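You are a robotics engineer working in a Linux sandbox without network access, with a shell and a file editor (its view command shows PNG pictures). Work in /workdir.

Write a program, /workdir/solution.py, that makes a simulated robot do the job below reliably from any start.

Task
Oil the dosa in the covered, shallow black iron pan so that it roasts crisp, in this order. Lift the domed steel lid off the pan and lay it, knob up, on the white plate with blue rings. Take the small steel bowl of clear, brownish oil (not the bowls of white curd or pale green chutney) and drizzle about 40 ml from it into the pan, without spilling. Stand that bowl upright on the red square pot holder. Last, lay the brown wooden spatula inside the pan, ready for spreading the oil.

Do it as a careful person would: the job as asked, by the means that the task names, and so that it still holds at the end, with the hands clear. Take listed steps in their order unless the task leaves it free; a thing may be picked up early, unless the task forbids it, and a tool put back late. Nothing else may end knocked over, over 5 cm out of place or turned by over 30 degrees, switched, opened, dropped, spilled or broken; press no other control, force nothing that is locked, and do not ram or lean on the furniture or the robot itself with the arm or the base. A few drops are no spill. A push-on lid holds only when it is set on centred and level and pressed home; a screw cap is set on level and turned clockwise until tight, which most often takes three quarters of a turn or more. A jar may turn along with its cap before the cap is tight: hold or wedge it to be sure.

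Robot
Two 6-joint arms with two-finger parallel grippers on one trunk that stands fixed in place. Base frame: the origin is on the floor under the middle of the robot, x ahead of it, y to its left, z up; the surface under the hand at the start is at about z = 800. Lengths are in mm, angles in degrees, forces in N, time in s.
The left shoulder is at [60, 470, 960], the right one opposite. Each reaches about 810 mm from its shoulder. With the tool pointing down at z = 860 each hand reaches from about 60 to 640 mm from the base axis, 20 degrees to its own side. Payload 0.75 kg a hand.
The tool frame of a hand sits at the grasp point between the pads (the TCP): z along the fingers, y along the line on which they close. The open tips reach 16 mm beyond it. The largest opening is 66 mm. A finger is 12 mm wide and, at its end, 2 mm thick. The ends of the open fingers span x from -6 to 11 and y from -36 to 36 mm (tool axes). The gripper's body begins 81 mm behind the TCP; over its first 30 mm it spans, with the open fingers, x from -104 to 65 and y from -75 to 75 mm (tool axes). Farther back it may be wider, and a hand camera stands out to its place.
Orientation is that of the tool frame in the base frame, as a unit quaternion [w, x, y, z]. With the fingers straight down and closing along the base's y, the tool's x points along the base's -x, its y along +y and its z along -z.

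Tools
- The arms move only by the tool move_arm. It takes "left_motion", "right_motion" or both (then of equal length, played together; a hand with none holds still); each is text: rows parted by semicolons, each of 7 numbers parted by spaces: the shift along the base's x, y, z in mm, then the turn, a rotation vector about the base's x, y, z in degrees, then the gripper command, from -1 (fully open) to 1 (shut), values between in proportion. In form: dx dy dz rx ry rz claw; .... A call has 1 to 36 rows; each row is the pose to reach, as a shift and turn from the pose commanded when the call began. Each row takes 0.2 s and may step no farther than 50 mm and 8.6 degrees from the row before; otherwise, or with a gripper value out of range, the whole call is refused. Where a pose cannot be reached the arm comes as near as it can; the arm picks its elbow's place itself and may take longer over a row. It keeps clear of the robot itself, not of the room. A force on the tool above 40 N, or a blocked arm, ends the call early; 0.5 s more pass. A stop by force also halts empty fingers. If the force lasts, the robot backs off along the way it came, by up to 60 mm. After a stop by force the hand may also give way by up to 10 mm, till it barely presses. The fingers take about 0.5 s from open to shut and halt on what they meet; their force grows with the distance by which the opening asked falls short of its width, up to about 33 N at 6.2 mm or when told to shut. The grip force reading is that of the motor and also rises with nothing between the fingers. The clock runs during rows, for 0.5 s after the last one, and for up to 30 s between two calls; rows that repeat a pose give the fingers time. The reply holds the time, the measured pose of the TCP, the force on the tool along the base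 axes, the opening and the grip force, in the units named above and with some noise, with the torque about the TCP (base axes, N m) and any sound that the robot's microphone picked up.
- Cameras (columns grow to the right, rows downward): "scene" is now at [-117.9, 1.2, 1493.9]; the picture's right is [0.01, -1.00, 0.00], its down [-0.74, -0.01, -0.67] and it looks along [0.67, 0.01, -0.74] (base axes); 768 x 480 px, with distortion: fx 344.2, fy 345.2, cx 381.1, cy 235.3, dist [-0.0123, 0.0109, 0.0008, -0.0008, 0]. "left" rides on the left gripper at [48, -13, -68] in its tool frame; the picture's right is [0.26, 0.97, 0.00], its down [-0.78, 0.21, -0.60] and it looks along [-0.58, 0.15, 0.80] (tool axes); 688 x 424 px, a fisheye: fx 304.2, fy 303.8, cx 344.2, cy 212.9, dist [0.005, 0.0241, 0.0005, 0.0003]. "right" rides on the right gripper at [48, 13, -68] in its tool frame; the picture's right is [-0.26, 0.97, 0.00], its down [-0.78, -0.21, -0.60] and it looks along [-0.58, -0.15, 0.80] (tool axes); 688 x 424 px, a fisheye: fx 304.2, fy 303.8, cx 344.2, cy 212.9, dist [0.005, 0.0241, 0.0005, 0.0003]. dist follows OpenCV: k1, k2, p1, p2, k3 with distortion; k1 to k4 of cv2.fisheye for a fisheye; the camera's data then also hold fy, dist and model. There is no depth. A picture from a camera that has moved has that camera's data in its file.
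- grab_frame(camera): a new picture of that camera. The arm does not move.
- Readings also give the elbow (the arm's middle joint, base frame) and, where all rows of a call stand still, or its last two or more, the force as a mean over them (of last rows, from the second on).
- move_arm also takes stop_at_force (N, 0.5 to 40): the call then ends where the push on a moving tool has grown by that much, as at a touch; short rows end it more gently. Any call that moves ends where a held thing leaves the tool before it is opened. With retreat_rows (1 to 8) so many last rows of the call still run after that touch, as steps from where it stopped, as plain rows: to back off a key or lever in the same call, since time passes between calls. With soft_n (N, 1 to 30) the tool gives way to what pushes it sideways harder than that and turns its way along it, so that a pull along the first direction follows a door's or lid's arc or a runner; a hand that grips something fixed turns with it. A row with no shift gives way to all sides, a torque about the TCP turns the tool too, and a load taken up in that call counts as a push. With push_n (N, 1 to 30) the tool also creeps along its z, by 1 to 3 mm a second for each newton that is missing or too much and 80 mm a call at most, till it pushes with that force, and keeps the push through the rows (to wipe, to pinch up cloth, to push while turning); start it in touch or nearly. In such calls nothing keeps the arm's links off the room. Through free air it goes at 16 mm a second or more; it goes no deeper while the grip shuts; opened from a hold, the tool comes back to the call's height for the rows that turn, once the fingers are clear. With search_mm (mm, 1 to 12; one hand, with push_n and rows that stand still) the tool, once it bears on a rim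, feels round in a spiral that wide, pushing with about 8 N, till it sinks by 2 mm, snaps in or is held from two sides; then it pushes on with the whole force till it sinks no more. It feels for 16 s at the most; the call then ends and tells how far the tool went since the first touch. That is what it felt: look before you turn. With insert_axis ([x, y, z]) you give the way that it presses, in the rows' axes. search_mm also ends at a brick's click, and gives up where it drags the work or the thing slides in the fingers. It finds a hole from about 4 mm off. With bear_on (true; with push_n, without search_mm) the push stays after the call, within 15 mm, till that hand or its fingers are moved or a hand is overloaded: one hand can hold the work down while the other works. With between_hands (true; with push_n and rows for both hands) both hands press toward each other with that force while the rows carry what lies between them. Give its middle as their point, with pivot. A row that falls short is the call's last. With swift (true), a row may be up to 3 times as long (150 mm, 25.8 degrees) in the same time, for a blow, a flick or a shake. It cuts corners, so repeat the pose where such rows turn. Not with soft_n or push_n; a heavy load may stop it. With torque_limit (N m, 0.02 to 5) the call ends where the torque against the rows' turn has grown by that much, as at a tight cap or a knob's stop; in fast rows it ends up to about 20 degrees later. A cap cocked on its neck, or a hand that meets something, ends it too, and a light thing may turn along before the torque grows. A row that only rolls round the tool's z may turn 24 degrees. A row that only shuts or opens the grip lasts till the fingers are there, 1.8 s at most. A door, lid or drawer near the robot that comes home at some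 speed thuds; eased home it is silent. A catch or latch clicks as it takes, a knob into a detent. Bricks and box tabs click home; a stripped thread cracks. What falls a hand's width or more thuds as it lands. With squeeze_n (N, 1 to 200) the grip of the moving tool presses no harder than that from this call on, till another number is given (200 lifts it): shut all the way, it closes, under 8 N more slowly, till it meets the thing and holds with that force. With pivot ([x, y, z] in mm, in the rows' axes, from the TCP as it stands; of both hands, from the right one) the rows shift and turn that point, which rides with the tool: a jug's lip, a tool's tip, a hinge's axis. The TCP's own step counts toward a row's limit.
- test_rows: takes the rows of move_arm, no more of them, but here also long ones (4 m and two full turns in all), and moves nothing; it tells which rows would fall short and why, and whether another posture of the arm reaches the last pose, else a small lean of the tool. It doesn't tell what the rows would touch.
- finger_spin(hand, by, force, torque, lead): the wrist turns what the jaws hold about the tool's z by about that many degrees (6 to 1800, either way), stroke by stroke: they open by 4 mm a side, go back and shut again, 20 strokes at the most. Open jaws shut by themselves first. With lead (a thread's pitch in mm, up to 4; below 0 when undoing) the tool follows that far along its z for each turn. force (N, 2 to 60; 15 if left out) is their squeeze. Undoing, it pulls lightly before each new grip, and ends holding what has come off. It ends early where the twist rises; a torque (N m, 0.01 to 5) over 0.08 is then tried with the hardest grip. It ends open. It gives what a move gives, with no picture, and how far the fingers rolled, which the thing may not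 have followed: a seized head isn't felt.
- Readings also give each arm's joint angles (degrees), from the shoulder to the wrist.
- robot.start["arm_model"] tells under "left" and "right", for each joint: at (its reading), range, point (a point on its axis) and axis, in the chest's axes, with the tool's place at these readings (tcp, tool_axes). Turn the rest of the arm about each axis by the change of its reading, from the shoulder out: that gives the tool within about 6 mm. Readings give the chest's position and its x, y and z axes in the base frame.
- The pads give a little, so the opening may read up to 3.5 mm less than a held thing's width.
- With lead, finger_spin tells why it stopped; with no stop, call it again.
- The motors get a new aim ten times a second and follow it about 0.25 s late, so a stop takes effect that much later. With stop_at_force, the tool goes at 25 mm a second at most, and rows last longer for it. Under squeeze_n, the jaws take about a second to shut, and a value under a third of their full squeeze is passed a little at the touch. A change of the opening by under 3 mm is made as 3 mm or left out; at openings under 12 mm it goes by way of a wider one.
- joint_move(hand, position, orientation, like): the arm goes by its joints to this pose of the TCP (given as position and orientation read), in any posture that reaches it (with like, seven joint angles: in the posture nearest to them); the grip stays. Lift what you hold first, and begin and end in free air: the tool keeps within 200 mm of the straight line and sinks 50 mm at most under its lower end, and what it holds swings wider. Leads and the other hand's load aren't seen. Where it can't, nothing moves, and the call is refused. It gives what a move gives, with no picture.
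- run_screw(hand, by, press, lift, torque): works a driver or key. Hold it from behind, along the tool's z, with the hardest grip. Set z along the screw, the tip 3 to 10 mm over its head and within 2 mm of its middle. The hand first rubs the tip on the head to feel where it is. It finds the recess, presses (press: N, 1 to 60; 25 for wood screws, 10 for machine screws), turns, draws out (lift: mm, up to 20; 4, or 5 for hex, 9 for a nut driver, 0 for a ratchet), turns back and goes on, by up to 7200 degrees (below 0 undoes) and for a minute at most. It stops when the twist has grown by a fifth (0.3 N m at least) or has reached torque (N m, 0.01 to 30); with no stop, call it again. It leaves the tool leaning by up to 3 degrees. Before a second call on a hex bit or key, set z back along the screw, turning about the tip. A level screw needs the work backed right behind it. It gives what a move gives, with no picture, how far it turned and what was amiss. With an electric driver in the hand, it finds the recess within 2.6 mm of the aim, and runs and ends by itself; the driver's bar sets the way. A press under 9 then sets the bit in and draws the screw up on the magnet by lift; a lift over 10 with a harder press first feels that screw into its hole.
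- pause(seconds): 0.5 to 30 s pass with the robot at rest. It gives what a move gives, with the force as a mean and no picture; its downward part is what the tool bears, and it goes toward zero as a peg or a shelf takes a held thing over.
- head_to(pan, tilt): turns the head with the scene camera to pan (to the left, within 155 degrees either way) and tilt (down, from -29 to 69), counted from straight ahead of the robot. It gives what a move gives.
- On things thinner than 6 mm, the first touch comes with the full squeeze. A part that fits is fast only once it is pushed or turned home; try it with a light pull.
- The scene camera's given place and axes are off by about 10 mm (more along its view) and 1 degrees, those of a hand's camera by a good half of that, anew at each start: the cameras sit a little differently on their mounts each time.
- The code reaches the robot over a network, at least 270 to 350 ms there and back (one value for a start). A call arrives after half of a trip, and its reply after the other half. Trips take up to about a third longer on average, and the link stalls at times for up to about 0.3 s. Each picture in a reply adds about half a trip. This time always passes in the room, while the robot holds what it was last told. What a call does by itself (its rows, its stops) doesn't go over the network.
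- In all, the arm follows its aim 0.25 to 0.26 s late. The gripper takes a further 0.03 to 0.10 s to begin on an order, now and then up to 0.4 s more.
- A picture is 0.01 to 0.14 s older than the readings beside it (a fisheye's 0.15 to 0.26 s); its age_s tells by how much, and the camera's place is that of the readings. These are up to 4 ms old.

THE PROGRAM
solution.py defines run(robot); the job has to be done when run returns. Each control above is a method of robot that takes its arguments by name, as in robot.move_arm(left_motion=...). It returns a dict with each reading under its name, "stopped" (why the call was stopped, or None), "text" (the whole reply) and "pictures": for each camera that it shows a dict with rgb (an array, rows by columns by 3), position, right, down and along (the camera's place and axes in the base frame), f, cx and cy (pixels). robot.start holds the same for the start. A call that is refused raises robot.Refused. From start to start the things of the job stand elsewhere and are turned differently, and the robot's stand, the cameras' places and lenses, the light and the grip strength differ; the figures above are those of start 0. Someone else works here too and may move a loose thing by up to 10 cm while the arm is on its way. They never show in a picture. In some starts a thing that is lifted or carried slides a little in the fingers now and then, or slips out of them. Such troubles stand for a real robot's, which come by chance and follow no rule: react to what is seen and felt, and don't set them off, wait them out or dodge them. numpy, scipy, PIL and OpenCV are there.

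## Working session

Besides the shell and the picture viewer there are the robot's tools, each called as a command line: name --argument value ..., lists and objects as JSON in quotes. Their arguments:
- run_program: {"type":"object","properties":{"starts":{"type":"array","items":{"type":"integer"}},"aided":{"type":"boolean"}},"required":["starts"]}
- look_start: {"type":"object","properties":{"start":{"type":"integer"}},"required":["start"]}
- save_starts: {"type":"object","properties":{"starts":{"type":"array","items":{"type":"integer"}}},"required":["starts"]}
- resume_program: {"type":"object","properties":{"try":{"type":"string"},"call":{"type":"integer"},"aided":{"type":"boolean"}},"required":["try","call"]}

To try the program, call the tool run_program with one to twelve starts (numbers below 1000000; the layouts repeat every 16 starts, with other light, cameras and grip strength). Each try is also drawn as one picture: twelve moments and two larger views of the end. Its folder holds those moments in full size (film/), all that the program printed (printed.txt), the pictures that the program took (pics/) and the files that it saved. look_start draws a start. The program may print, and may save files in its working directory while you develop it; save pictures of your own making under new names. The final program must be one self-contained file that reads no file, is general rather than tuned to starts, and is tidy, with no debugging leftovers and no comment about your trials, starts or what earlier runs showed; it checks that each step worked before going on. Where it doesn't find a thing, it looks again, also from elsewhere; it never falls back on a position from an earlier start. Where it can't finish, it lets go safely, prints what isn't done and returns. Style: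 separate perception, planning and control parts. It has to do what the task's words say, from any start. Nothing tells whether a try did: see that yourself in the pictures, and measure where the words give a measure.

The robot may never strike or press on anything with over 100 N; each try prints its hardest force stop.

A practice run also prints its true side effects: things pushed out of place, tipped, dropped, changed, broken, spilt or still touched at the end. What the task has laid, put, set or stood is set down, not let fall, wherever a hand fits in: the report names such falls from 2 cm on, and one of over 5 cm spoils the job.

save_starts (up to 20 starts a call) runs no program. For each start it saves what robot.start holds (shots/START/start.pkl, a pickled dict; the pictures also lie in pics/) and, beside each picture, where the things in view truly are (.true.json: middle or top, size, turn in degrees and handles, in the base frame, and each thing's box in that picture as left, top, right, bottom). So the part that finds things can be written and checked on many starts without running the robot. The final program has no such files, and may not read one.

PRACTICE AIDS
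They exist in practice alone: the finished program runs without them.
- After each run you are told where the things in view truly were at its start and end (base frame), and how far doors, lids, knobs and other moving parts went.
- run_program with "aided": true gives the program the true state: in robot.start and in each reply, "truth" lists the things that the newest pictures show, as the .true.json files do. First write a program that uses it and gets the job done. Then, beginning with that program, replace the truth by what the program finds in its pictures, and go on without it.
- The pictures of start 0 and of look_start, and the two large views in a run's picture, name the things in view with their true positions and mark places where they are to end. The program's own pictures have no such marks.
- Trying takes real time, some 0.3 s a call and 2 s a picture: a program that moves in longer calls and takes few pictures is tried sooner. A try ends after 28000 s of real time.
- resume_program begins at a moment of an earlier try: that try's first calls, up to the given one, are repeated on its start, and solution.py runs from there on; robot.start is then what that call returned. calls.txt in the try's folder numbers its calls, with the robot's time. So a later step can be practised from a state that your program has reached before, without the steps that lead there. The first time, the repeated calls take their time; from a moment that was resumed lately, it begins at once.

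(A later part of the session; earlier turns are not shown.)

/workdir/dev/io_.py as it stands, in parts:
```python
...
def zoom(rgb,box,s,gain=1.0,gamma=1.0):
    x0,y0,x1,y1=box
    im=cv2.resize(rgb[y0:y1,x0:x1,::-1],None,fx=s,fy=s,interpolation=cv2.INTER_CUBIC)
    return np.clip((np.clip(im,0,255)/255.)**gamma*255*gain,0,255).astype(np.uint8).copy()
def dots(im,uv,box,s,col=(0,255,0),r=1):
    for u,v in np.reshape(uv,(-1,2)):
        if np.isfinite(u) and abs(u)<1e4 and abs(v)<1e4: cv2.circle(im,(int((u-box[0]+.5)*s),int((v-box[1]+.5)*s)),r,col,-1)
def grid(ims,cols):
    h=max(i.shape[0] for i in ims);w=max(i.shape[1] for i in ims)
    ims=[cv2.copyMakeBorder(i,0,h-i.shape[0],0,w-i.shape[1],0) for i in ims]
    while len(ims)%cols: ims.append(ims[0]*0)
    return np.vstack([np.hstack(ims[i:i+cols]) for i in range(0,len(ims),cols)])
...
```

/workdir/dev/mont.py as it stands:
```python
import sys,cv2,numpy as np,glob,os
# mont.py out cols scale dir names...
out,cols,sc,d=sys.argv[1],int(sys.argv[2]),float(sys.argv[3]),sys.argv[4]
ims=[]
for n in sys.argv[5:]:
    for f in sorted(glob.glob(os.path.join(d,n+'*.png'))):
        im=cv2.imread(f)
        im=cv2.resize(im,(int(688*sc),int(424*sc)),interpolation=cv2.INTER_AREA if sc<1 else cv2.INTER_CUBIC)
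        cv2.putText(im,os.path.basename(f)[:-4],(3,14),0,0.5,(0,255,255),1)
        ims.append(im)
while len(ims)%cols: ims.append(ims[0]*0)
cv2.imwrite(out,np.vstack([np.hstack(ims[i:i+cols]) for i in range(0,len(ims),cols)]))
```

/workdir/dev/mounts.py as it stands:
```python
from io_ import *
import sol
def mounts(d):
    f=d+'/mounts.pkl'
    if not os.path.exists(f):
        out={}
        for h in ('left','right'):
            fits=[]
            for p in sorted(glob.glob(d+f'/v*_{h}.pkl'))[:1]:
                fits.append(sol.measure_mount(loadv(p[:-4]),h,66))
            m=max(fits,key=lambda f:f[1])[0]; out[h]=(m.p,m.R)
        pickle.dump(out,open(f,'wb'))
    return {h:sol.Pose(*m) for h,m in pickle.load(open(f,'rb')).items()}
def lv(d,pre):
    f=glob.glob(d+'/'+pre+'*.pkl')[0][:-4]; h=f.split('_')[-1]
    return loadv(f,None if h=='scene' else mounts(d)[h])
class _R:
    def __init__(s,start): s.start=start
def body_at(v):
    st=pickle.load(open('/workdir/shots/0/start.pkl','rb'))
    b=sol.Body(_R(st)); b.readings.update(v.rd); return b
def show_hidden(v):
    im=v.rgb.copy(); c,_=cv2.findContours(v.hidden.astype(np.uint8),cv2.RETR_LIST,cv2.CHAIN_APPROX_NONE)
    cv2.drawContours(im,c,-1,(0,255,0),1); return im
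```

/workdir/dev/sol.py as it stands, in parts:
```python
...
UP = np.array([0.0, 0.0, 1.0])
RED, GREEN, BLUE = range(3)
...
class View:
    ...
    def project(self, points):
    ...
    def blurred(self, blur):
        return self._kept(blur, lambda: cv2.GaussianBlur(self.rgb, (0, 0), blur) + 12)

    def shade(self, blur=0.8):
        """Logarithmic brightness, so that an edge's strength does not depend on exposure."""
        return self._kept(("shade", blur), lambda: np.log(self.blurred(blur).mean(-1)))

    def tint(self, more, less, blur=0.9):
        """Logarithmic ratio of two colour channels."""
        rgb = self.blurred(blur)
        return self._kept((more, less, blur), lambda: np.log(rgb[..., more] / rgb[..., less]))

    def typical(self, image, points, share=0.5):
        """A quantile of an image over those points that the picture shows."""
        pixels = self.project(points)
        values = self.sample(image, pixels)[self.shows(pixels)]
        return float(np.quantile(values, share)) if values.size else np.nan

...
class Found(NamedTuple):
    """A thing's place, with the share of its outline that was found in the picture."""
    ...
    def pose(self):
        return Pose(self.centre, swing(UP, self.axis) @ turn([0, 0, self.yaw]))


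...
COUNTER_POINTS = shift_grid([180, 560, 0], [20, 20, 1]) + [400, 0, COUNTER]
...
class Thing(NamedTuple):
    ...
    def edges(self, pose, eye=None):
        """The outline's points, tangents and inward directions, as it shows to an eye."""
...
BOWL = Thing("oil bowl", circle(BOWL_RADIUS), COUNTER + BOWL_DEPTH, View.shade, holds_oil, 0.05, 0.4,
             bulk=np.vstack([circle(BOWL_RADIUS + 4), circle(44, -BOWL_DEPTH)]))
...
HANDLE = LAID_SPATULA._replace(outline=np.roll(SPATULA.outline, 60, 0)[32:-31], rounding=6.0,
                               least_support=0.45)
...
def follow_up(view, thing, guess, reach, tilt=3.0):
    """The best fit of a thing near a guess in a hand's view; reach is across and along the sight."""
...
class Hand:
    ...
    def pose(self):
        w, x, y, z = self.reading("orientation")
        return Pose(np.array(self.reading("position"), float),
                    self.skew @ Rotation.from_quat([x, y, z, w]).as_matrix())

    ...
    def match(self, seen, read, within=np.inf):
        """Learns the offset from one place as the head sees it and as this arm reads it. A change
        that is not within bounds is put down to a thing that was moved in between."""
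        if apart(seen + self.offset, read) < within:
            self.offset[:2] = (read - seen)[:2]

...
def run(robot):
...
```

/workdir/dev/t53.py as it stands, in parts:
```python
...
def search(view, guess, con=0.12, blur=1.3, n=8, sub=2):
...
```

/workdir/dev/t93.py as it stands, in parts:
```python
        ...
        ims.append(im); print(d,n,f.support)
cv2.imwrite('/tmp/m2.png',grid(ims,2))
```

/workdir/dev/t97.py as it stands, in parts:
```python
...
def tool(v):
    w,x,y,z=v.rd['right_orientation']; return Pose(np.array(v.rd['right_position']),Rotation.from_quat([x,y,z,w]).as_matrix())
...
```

View /workdir/runs/034_start2000/film.png

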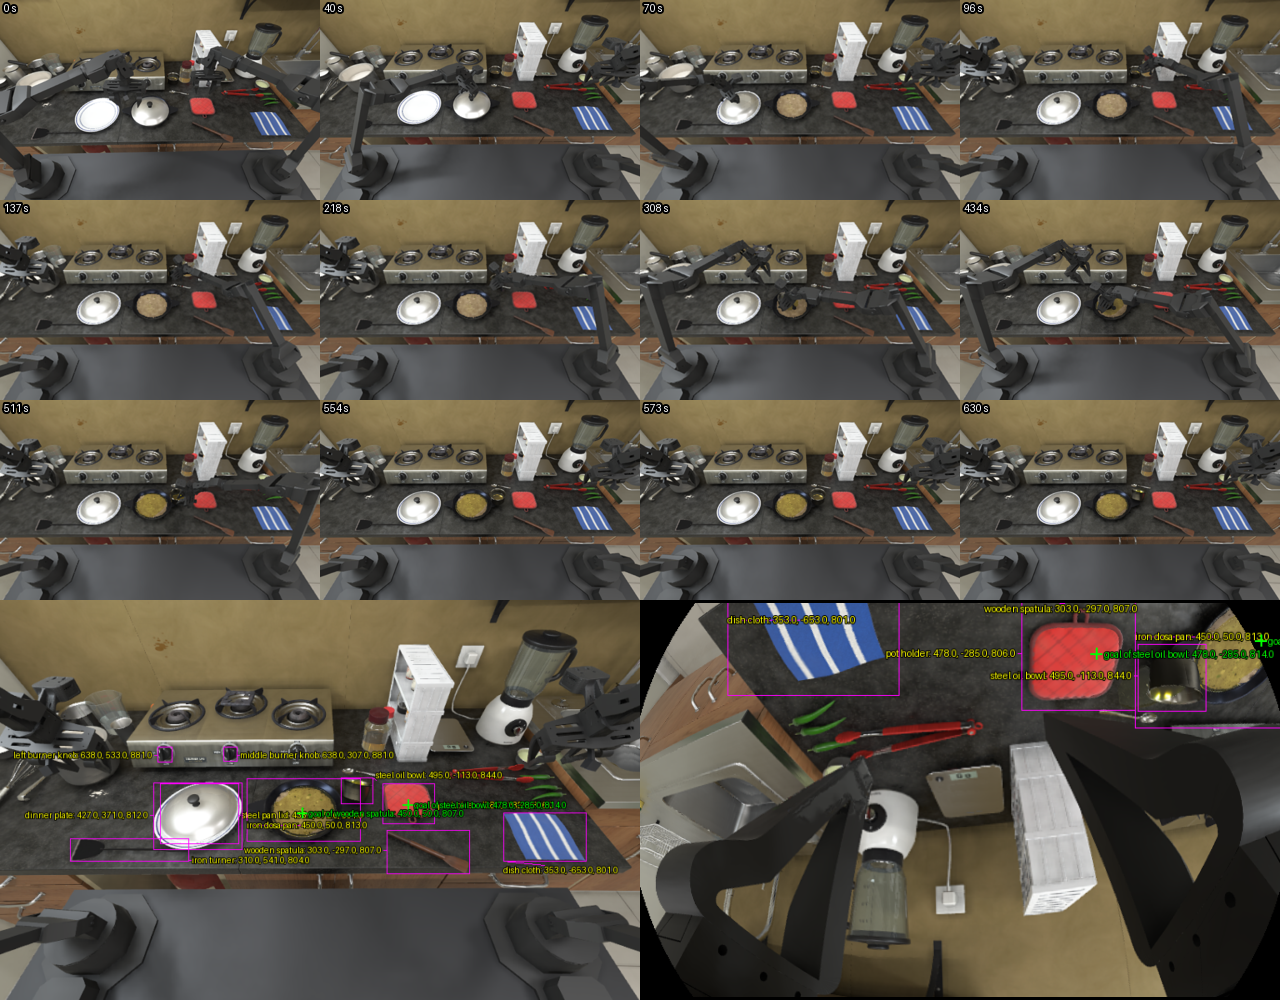

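```bash
cd /workdir && sed -n '322,358p;400,432p' runs/034_start2000/log.txt | cut -c1-190; grep -E "move r" runs/034_start2000/log.txt | sed -E 's/^ *#([0-9]+).* w ([0-9.]+) .*/\1:\2/' | awk -F: '$2!=p{printf "%s ",$0} {p=$2}'
```

```text
POUR asked 33.11 reached 33.02 33.02 poured 38.5 bias 0.84
  #205 move l 23 t 482.5 [306.0, 459.3, 1117.6] hd -0.5 lean 18.6 yz 1.9 F [1.3, -1.1, -8.1] w 65.4 0.1 q [5, -32, 110, -3, 84, 4]  stops so far: 5, the hardest at 40 N
  #206 pic scene ('steel oil', [432.0, 82.0, 857.0], 0)
followed pot holder None
  #207 move r 6 t 485.8 [393.7, 84.4, 882.6] hd 60.7 lean 34.6 yz -7.5 F [13.6, 28.2, -4.8] w 3.8 33.0 q [61, 43, 64, -10, 39, 4]  stops so far: 5, the hardest at 40 N
  # TILT 208 3
  #208 move r 6 t 487.9 [395.9, 57.3, 884.7] hd 65.2 lean 34.6 yz -6.7 F [13.4, 22.9, -5.6] w 3.4 32.6 q [58, 38, 73, -3, 34, -8]  stops so far: 5, the hardest at 40 N
  # TILT 209 4
  #209 move r 6 t 490.0 [398.1, 28.7, 890.9] hd 69.8 lean 34.7 yz -6.6 F [10.5, 18.0, -8.2] w 3.4 32.8 q [55, 34, 80, 6, 32, -21]  stops so far: 5, the hardest at 40 N
  #210 move r 6 t 492.1 [399.0, 1.5, 888.6] hd 74.9 lean 34.6 yz -6.8 F [12.6, 17.1, -5.9] w 3.4 33.4 q [52, 30, 87, 15, 30, -36]  stops so far: 5, the hardest at 40 N
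  #211 move r 6 t 494.2 [403.4, -26.4, 889.9] hd 78.8 lean 34.8 yz -6.8 F [12.9, 16.5, -8.2] w 3.4 33.8 q [48, 27, 92, 24, 30, -51]  stops so far: 5, the hardest at 40 N
  #212 move r 6 t 496.3 [403.0, -53.1, 889.3] hd 81.3 lean 34.2 yz -6.5 F [5.9, 6.8, -10.5] w 3.4 32.9 q [45, 25, 96, 28, 31, -59]  stops so far: 5, the hardest at 40 N
  # TILT 213 9
  #213 move r 6 t 498.4 [407.8, -75.4, 888.3] hd 79.1 lean 34.2 yz -7.2 F [14.5, 14.5, -6.5] w 3.0 33.6 q [43, 22, 100, 29, 29, -60]  stops so far: 5, the hardest at 40 N
TROUBLE the oil bowl is slipping
  # TILT 214 10
  #214 move r 6 t 500.5 [413.5, -102.7, 890.2] hd 78.7 lean 34.6 yz -7.1 F [13.9, 12.9, -7.2] w 3.0 33.5 q [40, 20, 104, 34, 29, -67]  stops so far: 5, the hardest at 40 N
  # TILT 215 11
  #215 move r 5 t 502.4 [413.0, -102.5, 877.8] hd 78.6 lean 35.7 yz -7.5 F [3.0, 2.3, 10.5] w 3.0 33.2 q [40, 21, 106, 39, 26, -72]  stops so far: 5, the hardest at 40 N
  #216 move r 3 t 503.8 [413.6, -101.9, 878.1] hd 78.8 lean 36.1 yz -7.7 F [0.2, -0.4, 11.8] w 3.0 33.2 q [40, 21, 106, 39, 26, -73]  stops so far: 5, the hardest at 40 N
  #217 move r 3 t 505.3 [414.0, -101.6, 877.9] hd 78.5 lean 36.6 yz -7.8 F [2.5, 0.9, 14.3] w 3.0 33.1 q [40, 21, 106, 40, 26, -74]  stops so far: 5, the hardest at 40 N
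  #218 move r 3 t 506.8 [414.4, -101.2, 877.8] hd 78.4 lean 36.8 yz -8.1 F [-0.5, -1.4, 16.0] w 3.0 33.0 q [40, 21, 106, 41, 25, -74]  stops so far: 5, the hardest at 40 N
  #219 move r 2 t 508.1 [413.9, -101.7, 877.2] hd 78.9 lean 36.3 yz -8.4 F [-3.1, -0.3, 4.6] w 3.0 33.3 q [40, 21, 106, 40, 25, -74]  stops so far: 5, the hardest at 40 N
  # TILT 220 3
  #220 move r 3 t 510.6 [414.1, -101.5, 877.7] hd 79.1 lean 36.5 yz -8.5 F [-0.3, 1.3, 0.0] w 37.2 0.1 q [40, 21, 106, 40, 25, -74]  stops so far: 5, the hardest at 40 N
  #221 move r 10 t 513.5 [412.9, -105.1, 918.8] hd 79.1 lean 35.2 yz -7.3 F [-1.9, -0.1, -11.1] w 37.2 0.0 q [40, 17, 103, 31, 33, -64]  stops so far: 5, the hardest at 40 N
  #222 move r 18 t 518.1 [307.5, -454.5, 1134.6] hd 0.3 lean 20.8 yz -3.7 F [1.9, 1.4, -9.2] w 66.1 0.0 q [9, -32, 108, -6, 85, 7]  stops so far: 5, the hardest at 40 N
  #223 pic scene ('steel oil', [466.0, -109.0, 856.0], 3)
followed pot holder <[ 510.9 -293.9  807. ] tilt [-0.   0.1] sup 0.99 yaw -1>
  #224 move r 13 t 522.8 [325.7, -171.1, 1022.3] hd 34.6 lean 23.8 yz -2.0 F [-8.2, -11.6, -3.7] w 66.1 0.1 q [53, -6, 107, -11, 57, 22]  stops so far: 5, the hardest at 40 N
  #225 pic right ('steel oil', [466.0, -109.0, 856.0], 3)
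sighted oil bowl <[ 485.  -107.1  882.6] tilt [-4.3  0.4] sup 0.70 yaw 0>
  #226 move r 3 t 525.7 [325.5, -169.7, 1023.0] hd 35.0 lean 23.7 yz -1.7 F [-8.5, -10.0, -3.4] w 39.9 0.0 q [53, -5, 107, -10, 57, 21]  stops so far: 5, the hardest at 40 N
  #227 move r 17 t 530.0 [414.9, -140.6, 936.4] hd 74.2 lean 45.3 yz -4.6 F [-13.5, -5.8, 1.2] w 39.9 0.0 q [33, 11, 113, 58, 30, -88]  stops so far: 5, the hardest at 40 N
  #228 pic right ('steel oil', [466.0, -109.0, 856.0], 3)
homing oil bowl <[466.9 -88.5 863.4] tilt [1.7 1.7] sup 0.62 yaw 0>
TROUBLE the oil bowl is not where it was seen
followed pot holder <[ 510.9 -293.9  807. ] tilt [-0.   0.1] sup 0.99 yaw -1>
  #255 pic scene ('steel oil', [466.0, -109.0, 856.0], 3)
located oil bowl <[ 503.3 -114.4  861. ] tilt [-0.1 -0. ] sup 0.56 yaw 0>
  #256 move r 13 t 594.4 [334.0, -158.0, 1018.4] hd 34.7 lean 25.5 yz -5.7 F [-6.5, -10.7, -3.8] w 66.1 0.2 q [55, -2, 105, -16, 57, 25]  stops so far: 5, the hardest at 40 N
  #257 pic right ('steel oil', [466.0, -109.0, 856.0], 3)
sighted oil bowl <[ 465.7 -101.9  889. ] tilt [ 0.1 -0.1] sup 0.86 yaw 0>
  #258 move r 3 t 597.0 [334.0, -155.8, 1018.8] hd 35.2 lean 25.8 yz -5.3 F [-1.7, -0.3, 2.1] w 39.9 0.0 q [55, -2, 105, -16, 56, 25]  stops so far: 5, the hardest at 40 N
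  #259 move r 16 t 601.1 [411.0, -140.1, 954.5] hd 74.8 lean 42.5 yz -3.9 F [-12.7, -6.2, -0.9] w 39.9 0.1 q [34, 9, 110, 47, 34, -76]  stops so far: 5, the hardest at 40 N
  #260 pic right ('steel oil', [466.0, -109.0, 856.0], 3)
homing oil bowl <[460.4 -94.2 870.8] tilt [0.8 1. ] sup 0.65 yaw 0>
  #261 move r 3 t 603.7 [405.3, -127.4, 939.6] hd 76.8 lean 42.3 yz -3.6 F [0.2, -2.1, 6.3] w 39.9 0.0 q [35, 11, 110, 49, 33, -79]  stops so far: 5, the hardest at 40 N
  #262 pic right ('steel oil', [466.0, -109.0, 856.0], 3)
homing oil bowl <[465.5 -92.  867.2] tilt [0.3 0.4] sup 0.73 yaw 0>
  #263 move r 6 t 607.0 [418.5, -95.5, 893.8] hd 76.3 lean 42.0 yz -3.8 F [-10.3, -9.9, 4.3] w 39.9 0.0 q [38, 20, 106, 54, 28, -83]  stops so far: 5, the hardest at 40 N
  #264 pic right ('steel oil', [466.0, -109.0, 856.0], 3)
homing oil bowl <[472.9 -93.8 870.4] tilt [0.9 0.6] sup 0.64 yaw 0>
  #265 move r 4 t 609.7 [419.1, -83.0, 881.8] hd 76.0 lean 41.8 yz -4.2 F [-10.3, -10.5, 3.1] w 39.9 0.1 q [40, 23, 104, 55, 26, -83]  stops so far: 5, the hardest at 40 N
  # TILT 266 12
  #266 move r 5 t 611.7 [424.1, -83.4, 861.7] hd 75.8 lean 42.3 yz -4.0 F [1.6, 1.8, 5.6] w 40.3 0.5 q [39, 26, 105, 62, 24, -91]  stops so far: 5, the hardest at 40 N
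  #267 move r 2 t 613.1 [423.1, -83.5, 860.3] hd 75.8 lean 42.2 yz -4.0 F [4.3, -1.1, 6.6] w 40.3 0.6 q [39, 26, 105, 62, 24, -91]  stops so far: 5, the hardest at 40 N
  # TILT 268 4
  #268 move r 3 t 619.3 [422.2, -83.0, 859.6] hd 75.8 lean 42.2 yz -4.0 F [1.5, -1.3, 6.1] w 12.5 32.5 q [39, 26, 105, 62, 24, -91]  stops so far: 5, the hardest at 40 N
  # TILT 269 16
  #269 move r 3 t 621.9 [422.7, -82.4, 860.3] hd 76.1 lean 42.4 yz -4.2 F [0.5, 1.3, 0.9] w 40.3 0.2 q [39, 26, 105, 63, 24, -92]  stops so far: 5, the hardest at 40 N
TROUBLE the fingers missed the oil bowl
  # TILT 270 21
  #270 move r 10 t 624.7 [421.9, -84.0, 900.6] hd 75.5 lean 41.3 yz -3.7 F [0.5, -0.8, -10.6] w 40.3 0.0 q [39, 21, 103, 48, 28, -75]  stops so far: 5, the hardest at 40 N
  # TILT 271 37
  #271 move r 18 t 629.2 [307.2, -457.0, 1135.6] hd 0.5 lean 23.9 yz -5.5 F [2.4, 2.3, -8.9] w 66.1 0.0 q [10, -34, 109, -9, 83, 8]  stops so far: 5, the hardest at 40 N
5:66.1 45:39.9 55:8.4 56:6.5 57:5.3 58:4.9 64:4.6 84:38.8 86:65.7 89:39.5 98:7.2 99:6.1 116:5.7 139:5.3 144:4.9 180:3.8 208:3.4 213:3.0 220:37.2 222:66.1 226:39.9 229:66.1 234:39.9 237:66.1 242:39.9 245:66.1 250:39.9 253:66.1 258:39.9 266:40.3 268:12.5 269:40.3 271:66.1 
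```

```bash
cd /workdir && ls runs/034_start2000 | grep png | tail -28 | tr '\n' ' '; python3 - <<'E'
import glob,subprocess
fs=sorted(glob.glob('runs/034_start2000/v2[3-7]*_right.png'))
print(fs)
subprocess.run(['python3','dev/mont.py','/tmp/m1.png','3','0.75','runs/034_start2000']+[f.split('/')[-1][:4] for f in fs[:3]+fs[-3:]])
E
```

```text
v181_left.png v185_left.png v190_left.png v191_scene.png v199_left.png v204_left.png v206_scene.png v223_scene.png v225_right.png v228_right.png v230_scene.png v231_scene.png v233_right.png v236_right.png v238_scene.png v239_scene.png v241_right.png v244_right.png v246_scene.png v247_scene.png v249_right.png v252_right.png v254_scene.png v255_scene.png v257_right.png v260_right.png v262_right.png v264_right.png ['runs/034_start2000/v233_right.png', 'runs/034_start2000/v236_right.png', 'runs/034_start2000/v241_right.png', 'runs/034_start2000/v244_right.png', 'runs/034_start2000/v249_right.png', 'runs/034_start2000/v252_right.png', 'runs/034_start2000/v257_right.png', 'runs/034_start2000/v260_right.png', 'runs/034_start2000/v262_right.png', 'runs/034_start2000/v264_right.png']
```

View /tmp/m1.png

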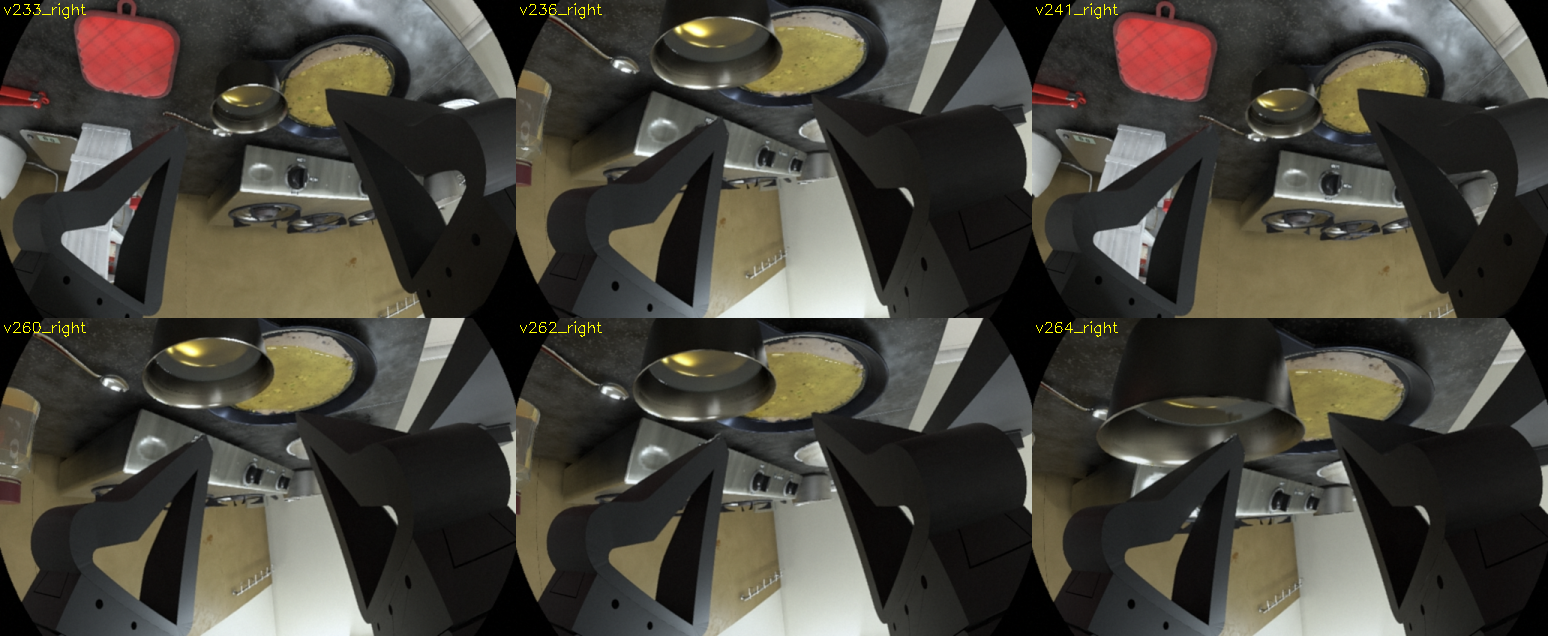

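```bash
cd /workdir && cat > dev/t98.py <<'E'
from mounts import *
from sol import *
d='runs/034_start2000'; ims=[]
for n,g in ((228,[485,-107,882.6]),(260,[465.7,-101.9,889]),(262,[460.4,-94.2,870.8]),(264,[465.5,-92,867.2])):
    v=lv(d,'v%03d'%n)
    f=follow_up(v,BOWL,Found(np.array(g,float),UP,0,thing=BOWL),(24,16) if n<264 else (6,6),2)
    w=follow_up(v,BOWL,Found(np.array(g,float),UP,0,thing=BOWL),(30,30),6)
    print(n,f.centre,f.axis[:2]*57.3,'%.2f'%f.support,'| wide',w.centre,w.axis[:2]*57.3,'%.2f'%w.support,'tool',v.tool.p)
    box=(90,0,440,230); im=zoom(v.rgb,box,2,1,0.7)
    dots(im,v.project(BOWL.edges(f.pose,v.pose.p)[0]),box,2,(0,0,255),1); dots(im,v.project(BOWL.edges(w.pose,v.pose.p)[0]),box,2,(0,255,0),1); ims.append(im)
cv2.imwrite('/tmp/m2.png',grid(ims,2))
E
PYTHONPATH=dev:$PYTHONPATH OMP_NUM_THREADS=1 python3 dev/t98.py; sed -n '58,76p;125,142p' runs/034_start2000/log.txt | cut -c1-170
```

```text
228 [473.4 -90.1 866. ] [-2.6  2.9] 0.64 | wide [467.3 -94.6 871.1] [-0.8  2.9] 0.61 tool [ 415.8 -139.8  936.6]
260 [470.  -96.5 867.3] [-2.8  3.3] 0.64 | wide [473.1 -94.4 864.6] [-3.2  2.7] 0.63 tool [ 411.7 -139.   954.8]
262 [469.9 -96.5 868.6] [-2.9  3.7] 0.72 | wide [469.7 -96.6 868.8] [-2.9  3.9] 0.74 tool [ 405.5 -126.1  939.5]
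264 [ 464.9 -101.3  878.1] [-0.5  0.5] 0.36 | wide [474.4 -91.9 879.9] [5.9 3.3] 0.56 tool [419.1 -94.4 893.9]
  #43 move r 16 t 90.2 [566.7, -172.9, 1020.9] hd 34.8 lean 24.9 yz 0.2 F [-19.4, -12.4, -7.3] w 66.1 0.0 q [30, 30, 57, 3, 68, -6] 
  #44 pic right ('steel oil', [738.0, -116.0, 831.0], 0)
sighted oil bowl <[ 736.1 -127.8  863.6] tilt [-1.9  2.1] sup 0.98 yaw 0>
  #45 move r 3 t 92.7 [566.4, -172.2, 1021.0] hd 35.1 lean 25.0 yz 0.2 F [-10.4, -6.9, -3.5] w 39.9 0.0 q [30, 31, 57, 3, 68, -6] 
  #46 move r 12 t 96.0 [664.8, -126.7, 928.9] hd 45.4 lean 54.2 yz -2.6 F [-18.7, -7.3, 3.6] w 39.9 0.1 q [26, 44, 62, 37, 25, -48] 
  #47 move r 2 t 97.3 [666.0, -124.1, 932.8] hd 44.9 lean 55.0 yz -2.7 F [-7.1, -3.6, -4.8] w 39.9 0.0 q [26, 44, 62, 36, 24, -48] 
  #48 pic right ('steel oil', [738.0, -116.0, 831.0], 0)
homing oil bowl <[ 726.7 -102.7  855. ] tilt [ 2. -1.] sup 0.96 yaw 0>
  #49 move r 3 t 100.0 [660.4, -102.4, 931.3] hd 45.0 lean 58.2 yz -3.1 F [4.3, 1.1, 5.6] w 39.9 0.0 q [28, 45, 63, 42, 19, -52] 
  #50 pic right ('steel oil', [738.0, -116.0, 831.0], 0)
homing oil bowl <[ 726.1 -100.7  854.3] tilt [ 2.  -1.3] sup 0.96 yaw 0>
  #51 move r 5 t 103.0 [686.5, -80.1, 892.1] hd 45.0 lean 59.2 yz -0.6 F [-25.3, -9.8, 4.0] w 39.9 0.1 q [28, 57, 49, 42, 21, -49] 
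  #52 pic right ('steel oil', [738.0, -116.0, 831.0], 0)
homing oil bowl <[ 730.  -102.   855.9] tilt [0.1 0.1] sup 0.85 yaw 0>
  #53 move r 4 t 105.8 [695.9, -74.4, 878.8] hd 44.8 lean 60.2 yz -0.4 F [-25.8, -10.5, 5.7] w 39.9 0.0 q [28, 61, 44, 42, 22, -49] 
  #54 move r 5 t 107.7 [696.1, -72.4, 857.3] hd 44.9 lean 60.0 yz -0.3 F [-21.2, -9.1, 8.9] w 39.9 0.0 q [28, 63, 43, 45, 21, -52] 
  # TILT 55 1
MOVED 55 steel oil bowl [738.0, -116.0, 831.0] [732.0, -117.0, 832.0] -90.0 -101.0
  #55 move r 3 t 109.3 [696.6, -71.6, 858.8] hd 45.2 lean 60.4 yz -0.9 F [-13.4, -6.2, 7.8] w 8.4 32.9 q [28, 63, 43, 46, 20, -53] 
  #87 move r 16 t 168.3 [547.0, -163.3, 1014.3] hd 34.9 lean 24.3 yz -0.0 F [-19.6, -13.0, -7.7] w 65.7 0.0 q [32, 28, 62, 1, 66, -4]  stops so far: 4, the hardest at 40 
  #88 pic right ('steel oil', [693.0, -107.0, 831.0], 0)
sighted oil bowl <[ 692.2 -114.5  864.2] tilt [-2.2  1.4] sup 0.96 yaw 0>
  #89 move r 3 t 171.3 [547.4, -162.4, 1014.4] hd 35.1 lean 24.1 yz -0.2 F [-14.3, -10.0, -3.5] w 39.5 0.1 q [32, 28, 61, 1, 66, -4]  stops so far: 4, the hardest at 40 N
  #90 move r 10 t 174.4 [619.1, -113.5, 923.7] hd 45.3 lean 44.3 yz -2.7 F [-21.0, -10.5, 1.2] w 39.5 0.0 q [30, 40, 66, 17, 31, -28]  stops so far: 4, the hardest at 40 
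  #91 pic right ('steel oil', [693.0, -107.0, 831.0], 0)
homing oil bowl <[683.4 -97.4 856.2] tilt [ 1.8 -0.7] sup 0.95 yaw 0>
  #92 move r 3 t 177.1 [616.4, -100.6, 922.5] hd 45.0 lean 45.1 yz -3.0 F [-18.8, -12.6, 1.5] w 39.5 0.1 q [31, 41, 66, 15, 30, -25]  stops so far: 4, the hardest at 40 N
  #93 pic right ('steel oil', [693.0, -107.0, 831.0], 0)
homing oil bowl <[683.4 -96.5 856.2] tilt [ 1.8 -0.8] sup 0.94 yaw 0>
  #94 move r 5 t 180.3 [644.7, -73.6, 887.2] hd 44.7 lean 44.7 yz -1.4 F [-26.0, -16.6, 1.2] w 39.5 0.2 q [32, 53, 50, 14, 34, -22]  stops so far: 4, the hardest at 40 N
  #95 pic right ('steel oil', [693.0, -107.0, 831.0], 0)
homing oil bowl <[686.6 -97.2 857.5] tilt [-0.1  0. ] sup 0.88 yaw 0>
  #96 move r 5 t 183.2 [653.7, -66.6, 868.9] hd 45.3 lean 44.4 yz -1.1 F [-28.8, -17.0, 1.0] w 39.5 0.0 q [32, 58, 43, 14, 36, -22]  stops so far: 4, the hardest at 40 N
  #97 move r 5 t 185.0 [652.0, -68.5, 850.8] hd 44.7 lean 44.4 yz -1.3 F [2.0, 0.1, 4.4] w 39.5 0.0 q [32, 58, 46, 15, 33, -23]  stops so far: 4, the hardest at 40 N
  # TILT 98 1
MOVED 98 steel oil bowl [693.0, -107.0, 831.0] [686.0, -109.0, 832.0] -87.0 -97.0
  #98 move r 3 t 186.7 [652.5, -68.8, 851.0] hd 44.9 lean 44.3 yz -1.7 F [-16.4, -10.1, 5.8] w 7.2 32.8 q [32, 58, 45, 14, 33, -23]  stops so far: 4, the hardest at 40 N
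```

View /tmp/m2.png

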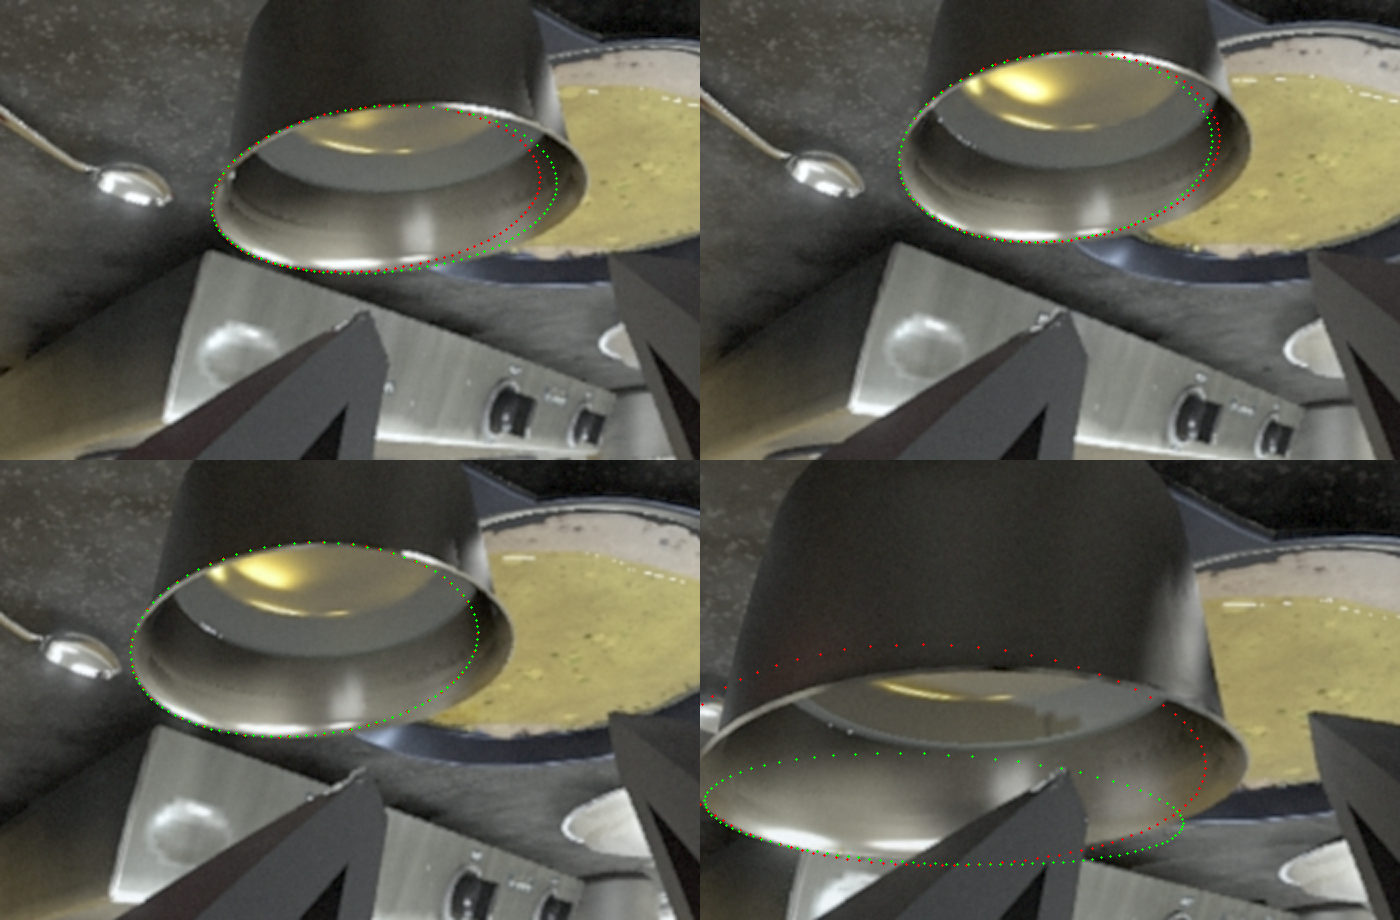

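```bash
cd /workdir
cat > dev/t99.py <<'E'
from mounts import *
import re
from sol import *
J=[]
for d in sorted(glob.glob('runs/0[123]*')):
    if not os.path.exists(d+'/log.txt') or d<'runs/016': continue
    L=open(d+'/log.txt').read().split('\n')
    for i,l in enumerate(L):
        if re.match(r'(homing|sighted) oil bowl <',l):
            m=re.search(r'#(\d+) pic right(.*)',L[i-1])
            if not m: continue
            c=np.array(l.split('[')[1].split(']')[0].split(),float); s=float(re.search(r'sup ([\d.]+)',l).group(1))
            J.append((d,int(m.group(1)),l.split()[0],c,s))
pickle.dump(J,open('/tmp/bowls.pkl','wb'))
print(len(J))
for j in J:
    if j[3][0]<620 or j[4]<0.78: print(j[0][5:],j[1],j[2],j[3],j[4])
E
PYTHONPATH=dev:$PYTHONPATH OMP_NUM_THREADS=1 python3 dev/t99.py; grep -n "Trouble\|slip" runs/032_start2000/printed.txt; ls runs/032_start2000/pics | grep right | tr '\n' ' '
```

```text
241
020_start34 98 homing [ 688.6 -169.4  861.6] 0.77
024_start59 109 sighted [603.2 -90.  856.7] 0.73
024_start59 113 homing [ 607.7 -100.8  867.1] 0.87
024_start59 115 homing [ 607.4 -100.7  867.2] 0.8
024_start59 117 homing [ 608.9 -101.   867.2] 0.73
034_start2000 225 sighted [ 485.  -107.1  882.6] 0.7
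034_start2000 228 homing [466.9 -88.5 863.4] 0.62
034_start2000 233 sighted [ 461.7 -105.8  883.6] 0.86
034_start2000 236 homing [460.9 -94.2 870.3] 0.63
034_start2000 241 sighted [476.8 -99.8 879.9] 0.72
034_start2000 244 homing [467.8 -87.1 861.4] 0.65
034_start2000 249 sighted [ 461.  -104.9  883.1] 0.84
034_start2000 252 homing [463.9 -91.6 867.3] 0.62
034_start2000 257 sighted [ 465.7 -101.9  889. ] 0.86
034_start2000 260 homing [460.4 -94.2 870.8] 0.65
034_start2000 262 homing [465.5 -92.  867.2] 0.73
034_start2000 264 homing [472.9 -93.8 870.4] 0.64
1:Trouble: the oil bowl is slipping.
000_right.json 000_right.png 009_right.json 009_right.png 055_right.json 055_right.png 060_right.json 060_right.png 062_right.json 062_right.png 065_right.json 065_right.png 110_right.json 110_right.png 114_right.json 114_right.png 117_right.json 117_right.png 119_right.json 119_right.png 238_right.json 238_right.png 241_right.json 241_right.png 243_right.json 243_right.png 245_right.json 245_right.png 271_right.json 271_right.png 274_right.json 274_right.png 276_right.json 276_right.png 278_right.json 278_right.png 
```

```bash
cd /workdir && cat > dev/t100.py <<'E'
from mounts import *
from sol import *
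from multiprocessing import Pool
def mk(k,y0):
    def image(view):
        y=view.tint(RED,BLUE,1.2)
        return view.shade()-k*np.clip(y-view.typical(y,COUNTER_POINTS)-y0,0,None)
    return image
d='runs/034_start2000'; ims=[]
for n,g in ((228,[460,-99,882]),(244,[460,-99,882]),(260,[460,-99,882]),(262,[460,-99,882]),(264,[460,-99,882])):
    v=lv(d,'v%03d'%n); s='%d grey %.2f'%(n,v.typical(v.tint(RED,BLUE),COUNTER_POINTS))
    for k,y0 in ((0,0),(1,.15),(2,.15),(3,.25)):
        T=BOWL._replace(image=mk(k,y0))
        f=follow_up(v,T,Found(np.array(g,float),UP,0,thing=T),(24,16),2)
        s+=' | %s %.2f'%(f.centre,f.support)
        if k==2:
            box=(90,0,440,230); I=T.image(v); I=np.clip((I-2)/3.6*255,0,255)[...,None].repeat(3,2); im=zoom(I.astype(np.float32),box,2)
            dots(im,v.project(T.edges(f.pose,v.pose.p)[0]),box,2,(0,0,255),1); ims.append(im)
    print(s)
cv2.imwrite('/tmp/m2.png',grid(ims[:1]+ims[2:],2))
E
PYTHONPATH=dev:$PYTHONPATH OMP_NUM_THREADS=1 python3 dev/t100.py
```

```text
228 grey 0.02 | [467.4 -94.6 871.2] 0.62 | [ 455.5 -103.3  879.4] 0.76 | [467.1 -94.9 871.7] 0.68 | [467.1 -94.7 871.7] 0.65
244 grey 0.02 | [470.4 -93.  867.9] 0.63 | [467.4 -95.  871.4] 0.56 | [469.3 -93.7 870.6] 0.60 | [464.1 -97.3 873.6] 0.58
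260 grey 0.01 | [469.9 -96.6 867.5] 0.64 | [ 463.  -101.2  874.2] 0.65 | [469.7 -96.9 869.3] 0.59 | [465.5 -99.5 871.6] 0.59
262 grey 0.02 | [469.6 -96.7 868.9] 0.72 | [467.7 -97.8 871.6] 0.57 | [467.8 -97.8 871.7] 0.56 | [465.2 -99.  873.7] 0.56
264 grey 0.04 | [462.8 -98.6 879.2] 0.67 | [466.9 -97.3 877.9] 0.56 | [475.1 -95.2 876.6] 0.57 | [467.  -97.2 877.7] 0.59
```

View /tmp/m2.png

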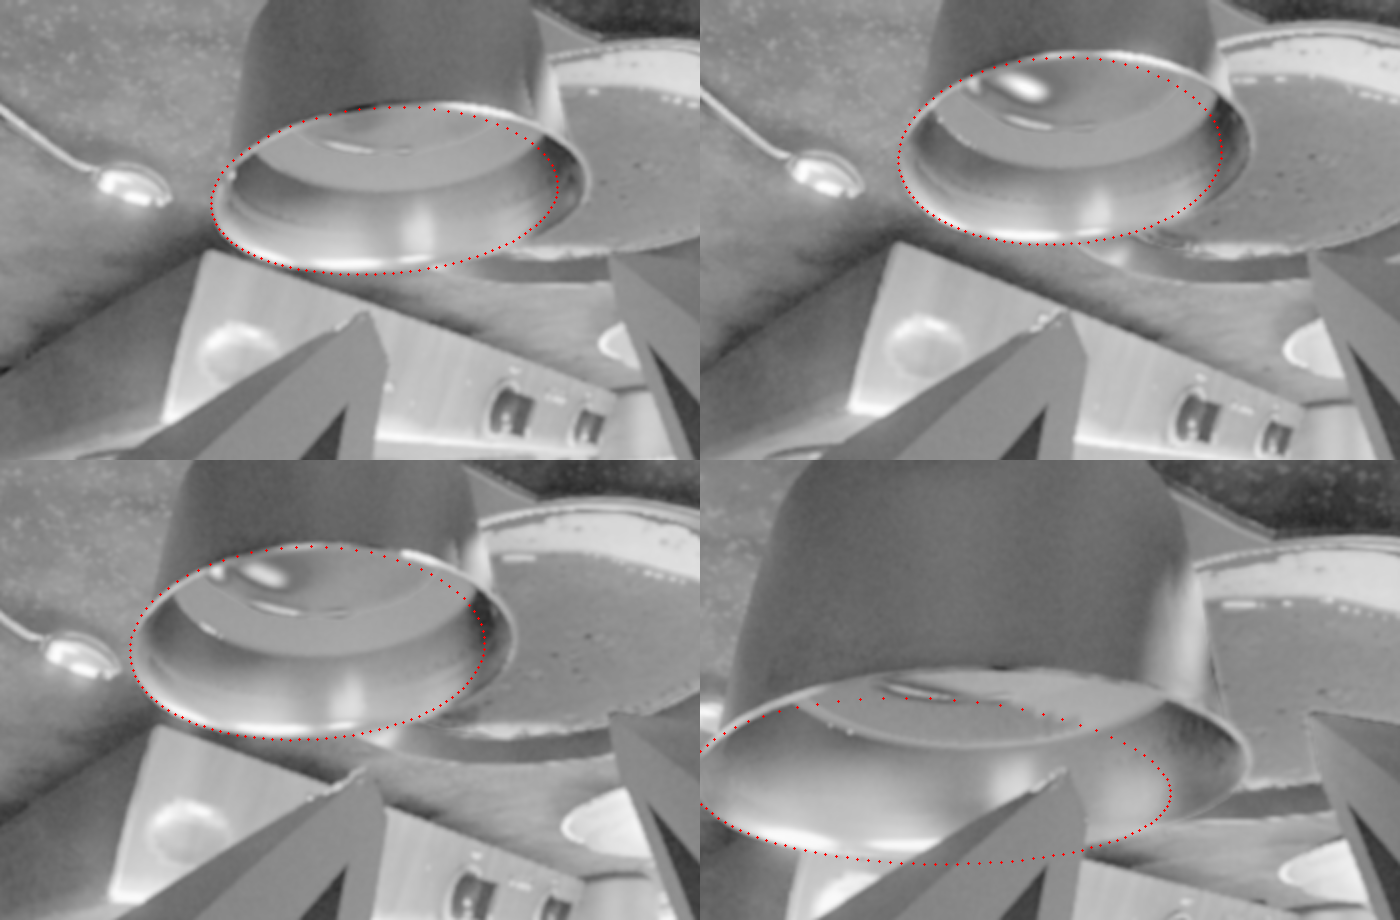

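```bash
cd /workdir && cat > dev/t100.py <<'E'
from mounts import *
from sol import *
from multiprocessing import Pool
def mk(a,c,col=False):
    def image(view):
        if col: G=np.sqrt(np.mean(np.square(np.gradient(np.log(view.blurred(0.8)),axis=(0,1))).sum(0),-1))
        else: G=np.hypot(*np.gradient(view.shade()))
        return a*view.shade()+c*G
    return image
d='runs/034_start2000'; ims=[]
for n,g in ((228,[460,-99,882]),(236,[460,-99,882]),(244,[460,-99,882]),(252,[460,-99,882]),(260,[460,-99,882]),(262,[460,-99,882]),(264,[460,-99,882])):
    v=lv(d,'v%03d'%n); s='%d'%n
    for a,c,col,ct in ((1,2,0,.1),(0.5,2,1,.08),(0,2,0,.06),(0,2,1,.06),(0,2,1,.1)):
        T=BOWL._replace(image=mk(a,c,col),contrast=ct)
        f=follow_up(v,T,Found(np.array(g,float),UP,0,thing=T),(24,16),2)
        s+=' | %s %.2f'%(f.centre.round(),f.support)
        if ct==.1 and col and n in(228,260,262,264):
            box=(90,0,440,230); I=T.image(v); I=np.clip(I*500,0,255)[...,None].repeat(3,2); im=zoom(I.astype(np.float32),box,2)
            dots(im,v.project(T.edges(f.pose,v.pose.p)[0]),box,2,(0,0,255),1); ims.append(im)
    print(s)
cv2.imwrite('/tmp/m2.png',grid(ims,2))
E
PYTHONPATH=dev:$PYTHONPATH OMP_NUM_THREADS=1 python3 dev/t100.py
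```

```text
228 | [ 456. -103.  879.] 0.80 | [ 456. -103.  879.] 0.81 | [ 457. -103.  879.] 0.80 | [ 457. -103.  879.] 0.81 | [ 457. -103.  879.] 0.78
236 | [ 457. -106.  880.] 0.75 | [ 457. -106.  880.] 0.79 | [ 458. -106.  880.] 0.80 | [ 458. -105.  880.] 0.80 | [ 458. -106.  880.] 0.76
244 | [ 456. -103.  880.] 0.80 | [ 456. -104.  880.] 0.84 | [ 456. -103.  879.] 0.84 | [ 456. -104.  879.] 0.83 | [ 457. -103.  879.] 0.81
252 | [ 457. -105.  880.] 0.78 | [ 457. -105.  879.] 0.82 | [ 458. -105.  880.] 0.84 | [ 458. -105.  879.] 0.84 | [ 458. -105.  879.] 0.79
260 | [ 457. -105.  880.] 0.75 | [ 458. -105.  879.] 0.80 | [ 458. -105.  879.] 0.84 | [ 458. -105.  879.] 0.84 | [ 458. -105.  879.] 0.79
262 | [ 457. -104.  880.] 0.79 | [ 457. -104.  880.] 0.83 | [ 457. -104.  879.] 0.80 | [ 457. -104.  879.] 0.81 | [ 457. -104.  880.] 0.78
264 | [ 460. -100.  880.] 0.66 | [ 456. -101.  883.] 0.57 | [ 460. -100.  881.] 0.61 | [ 460. -100.  881.] 0.62 | [ 458. -100.  881.] 0.74
```

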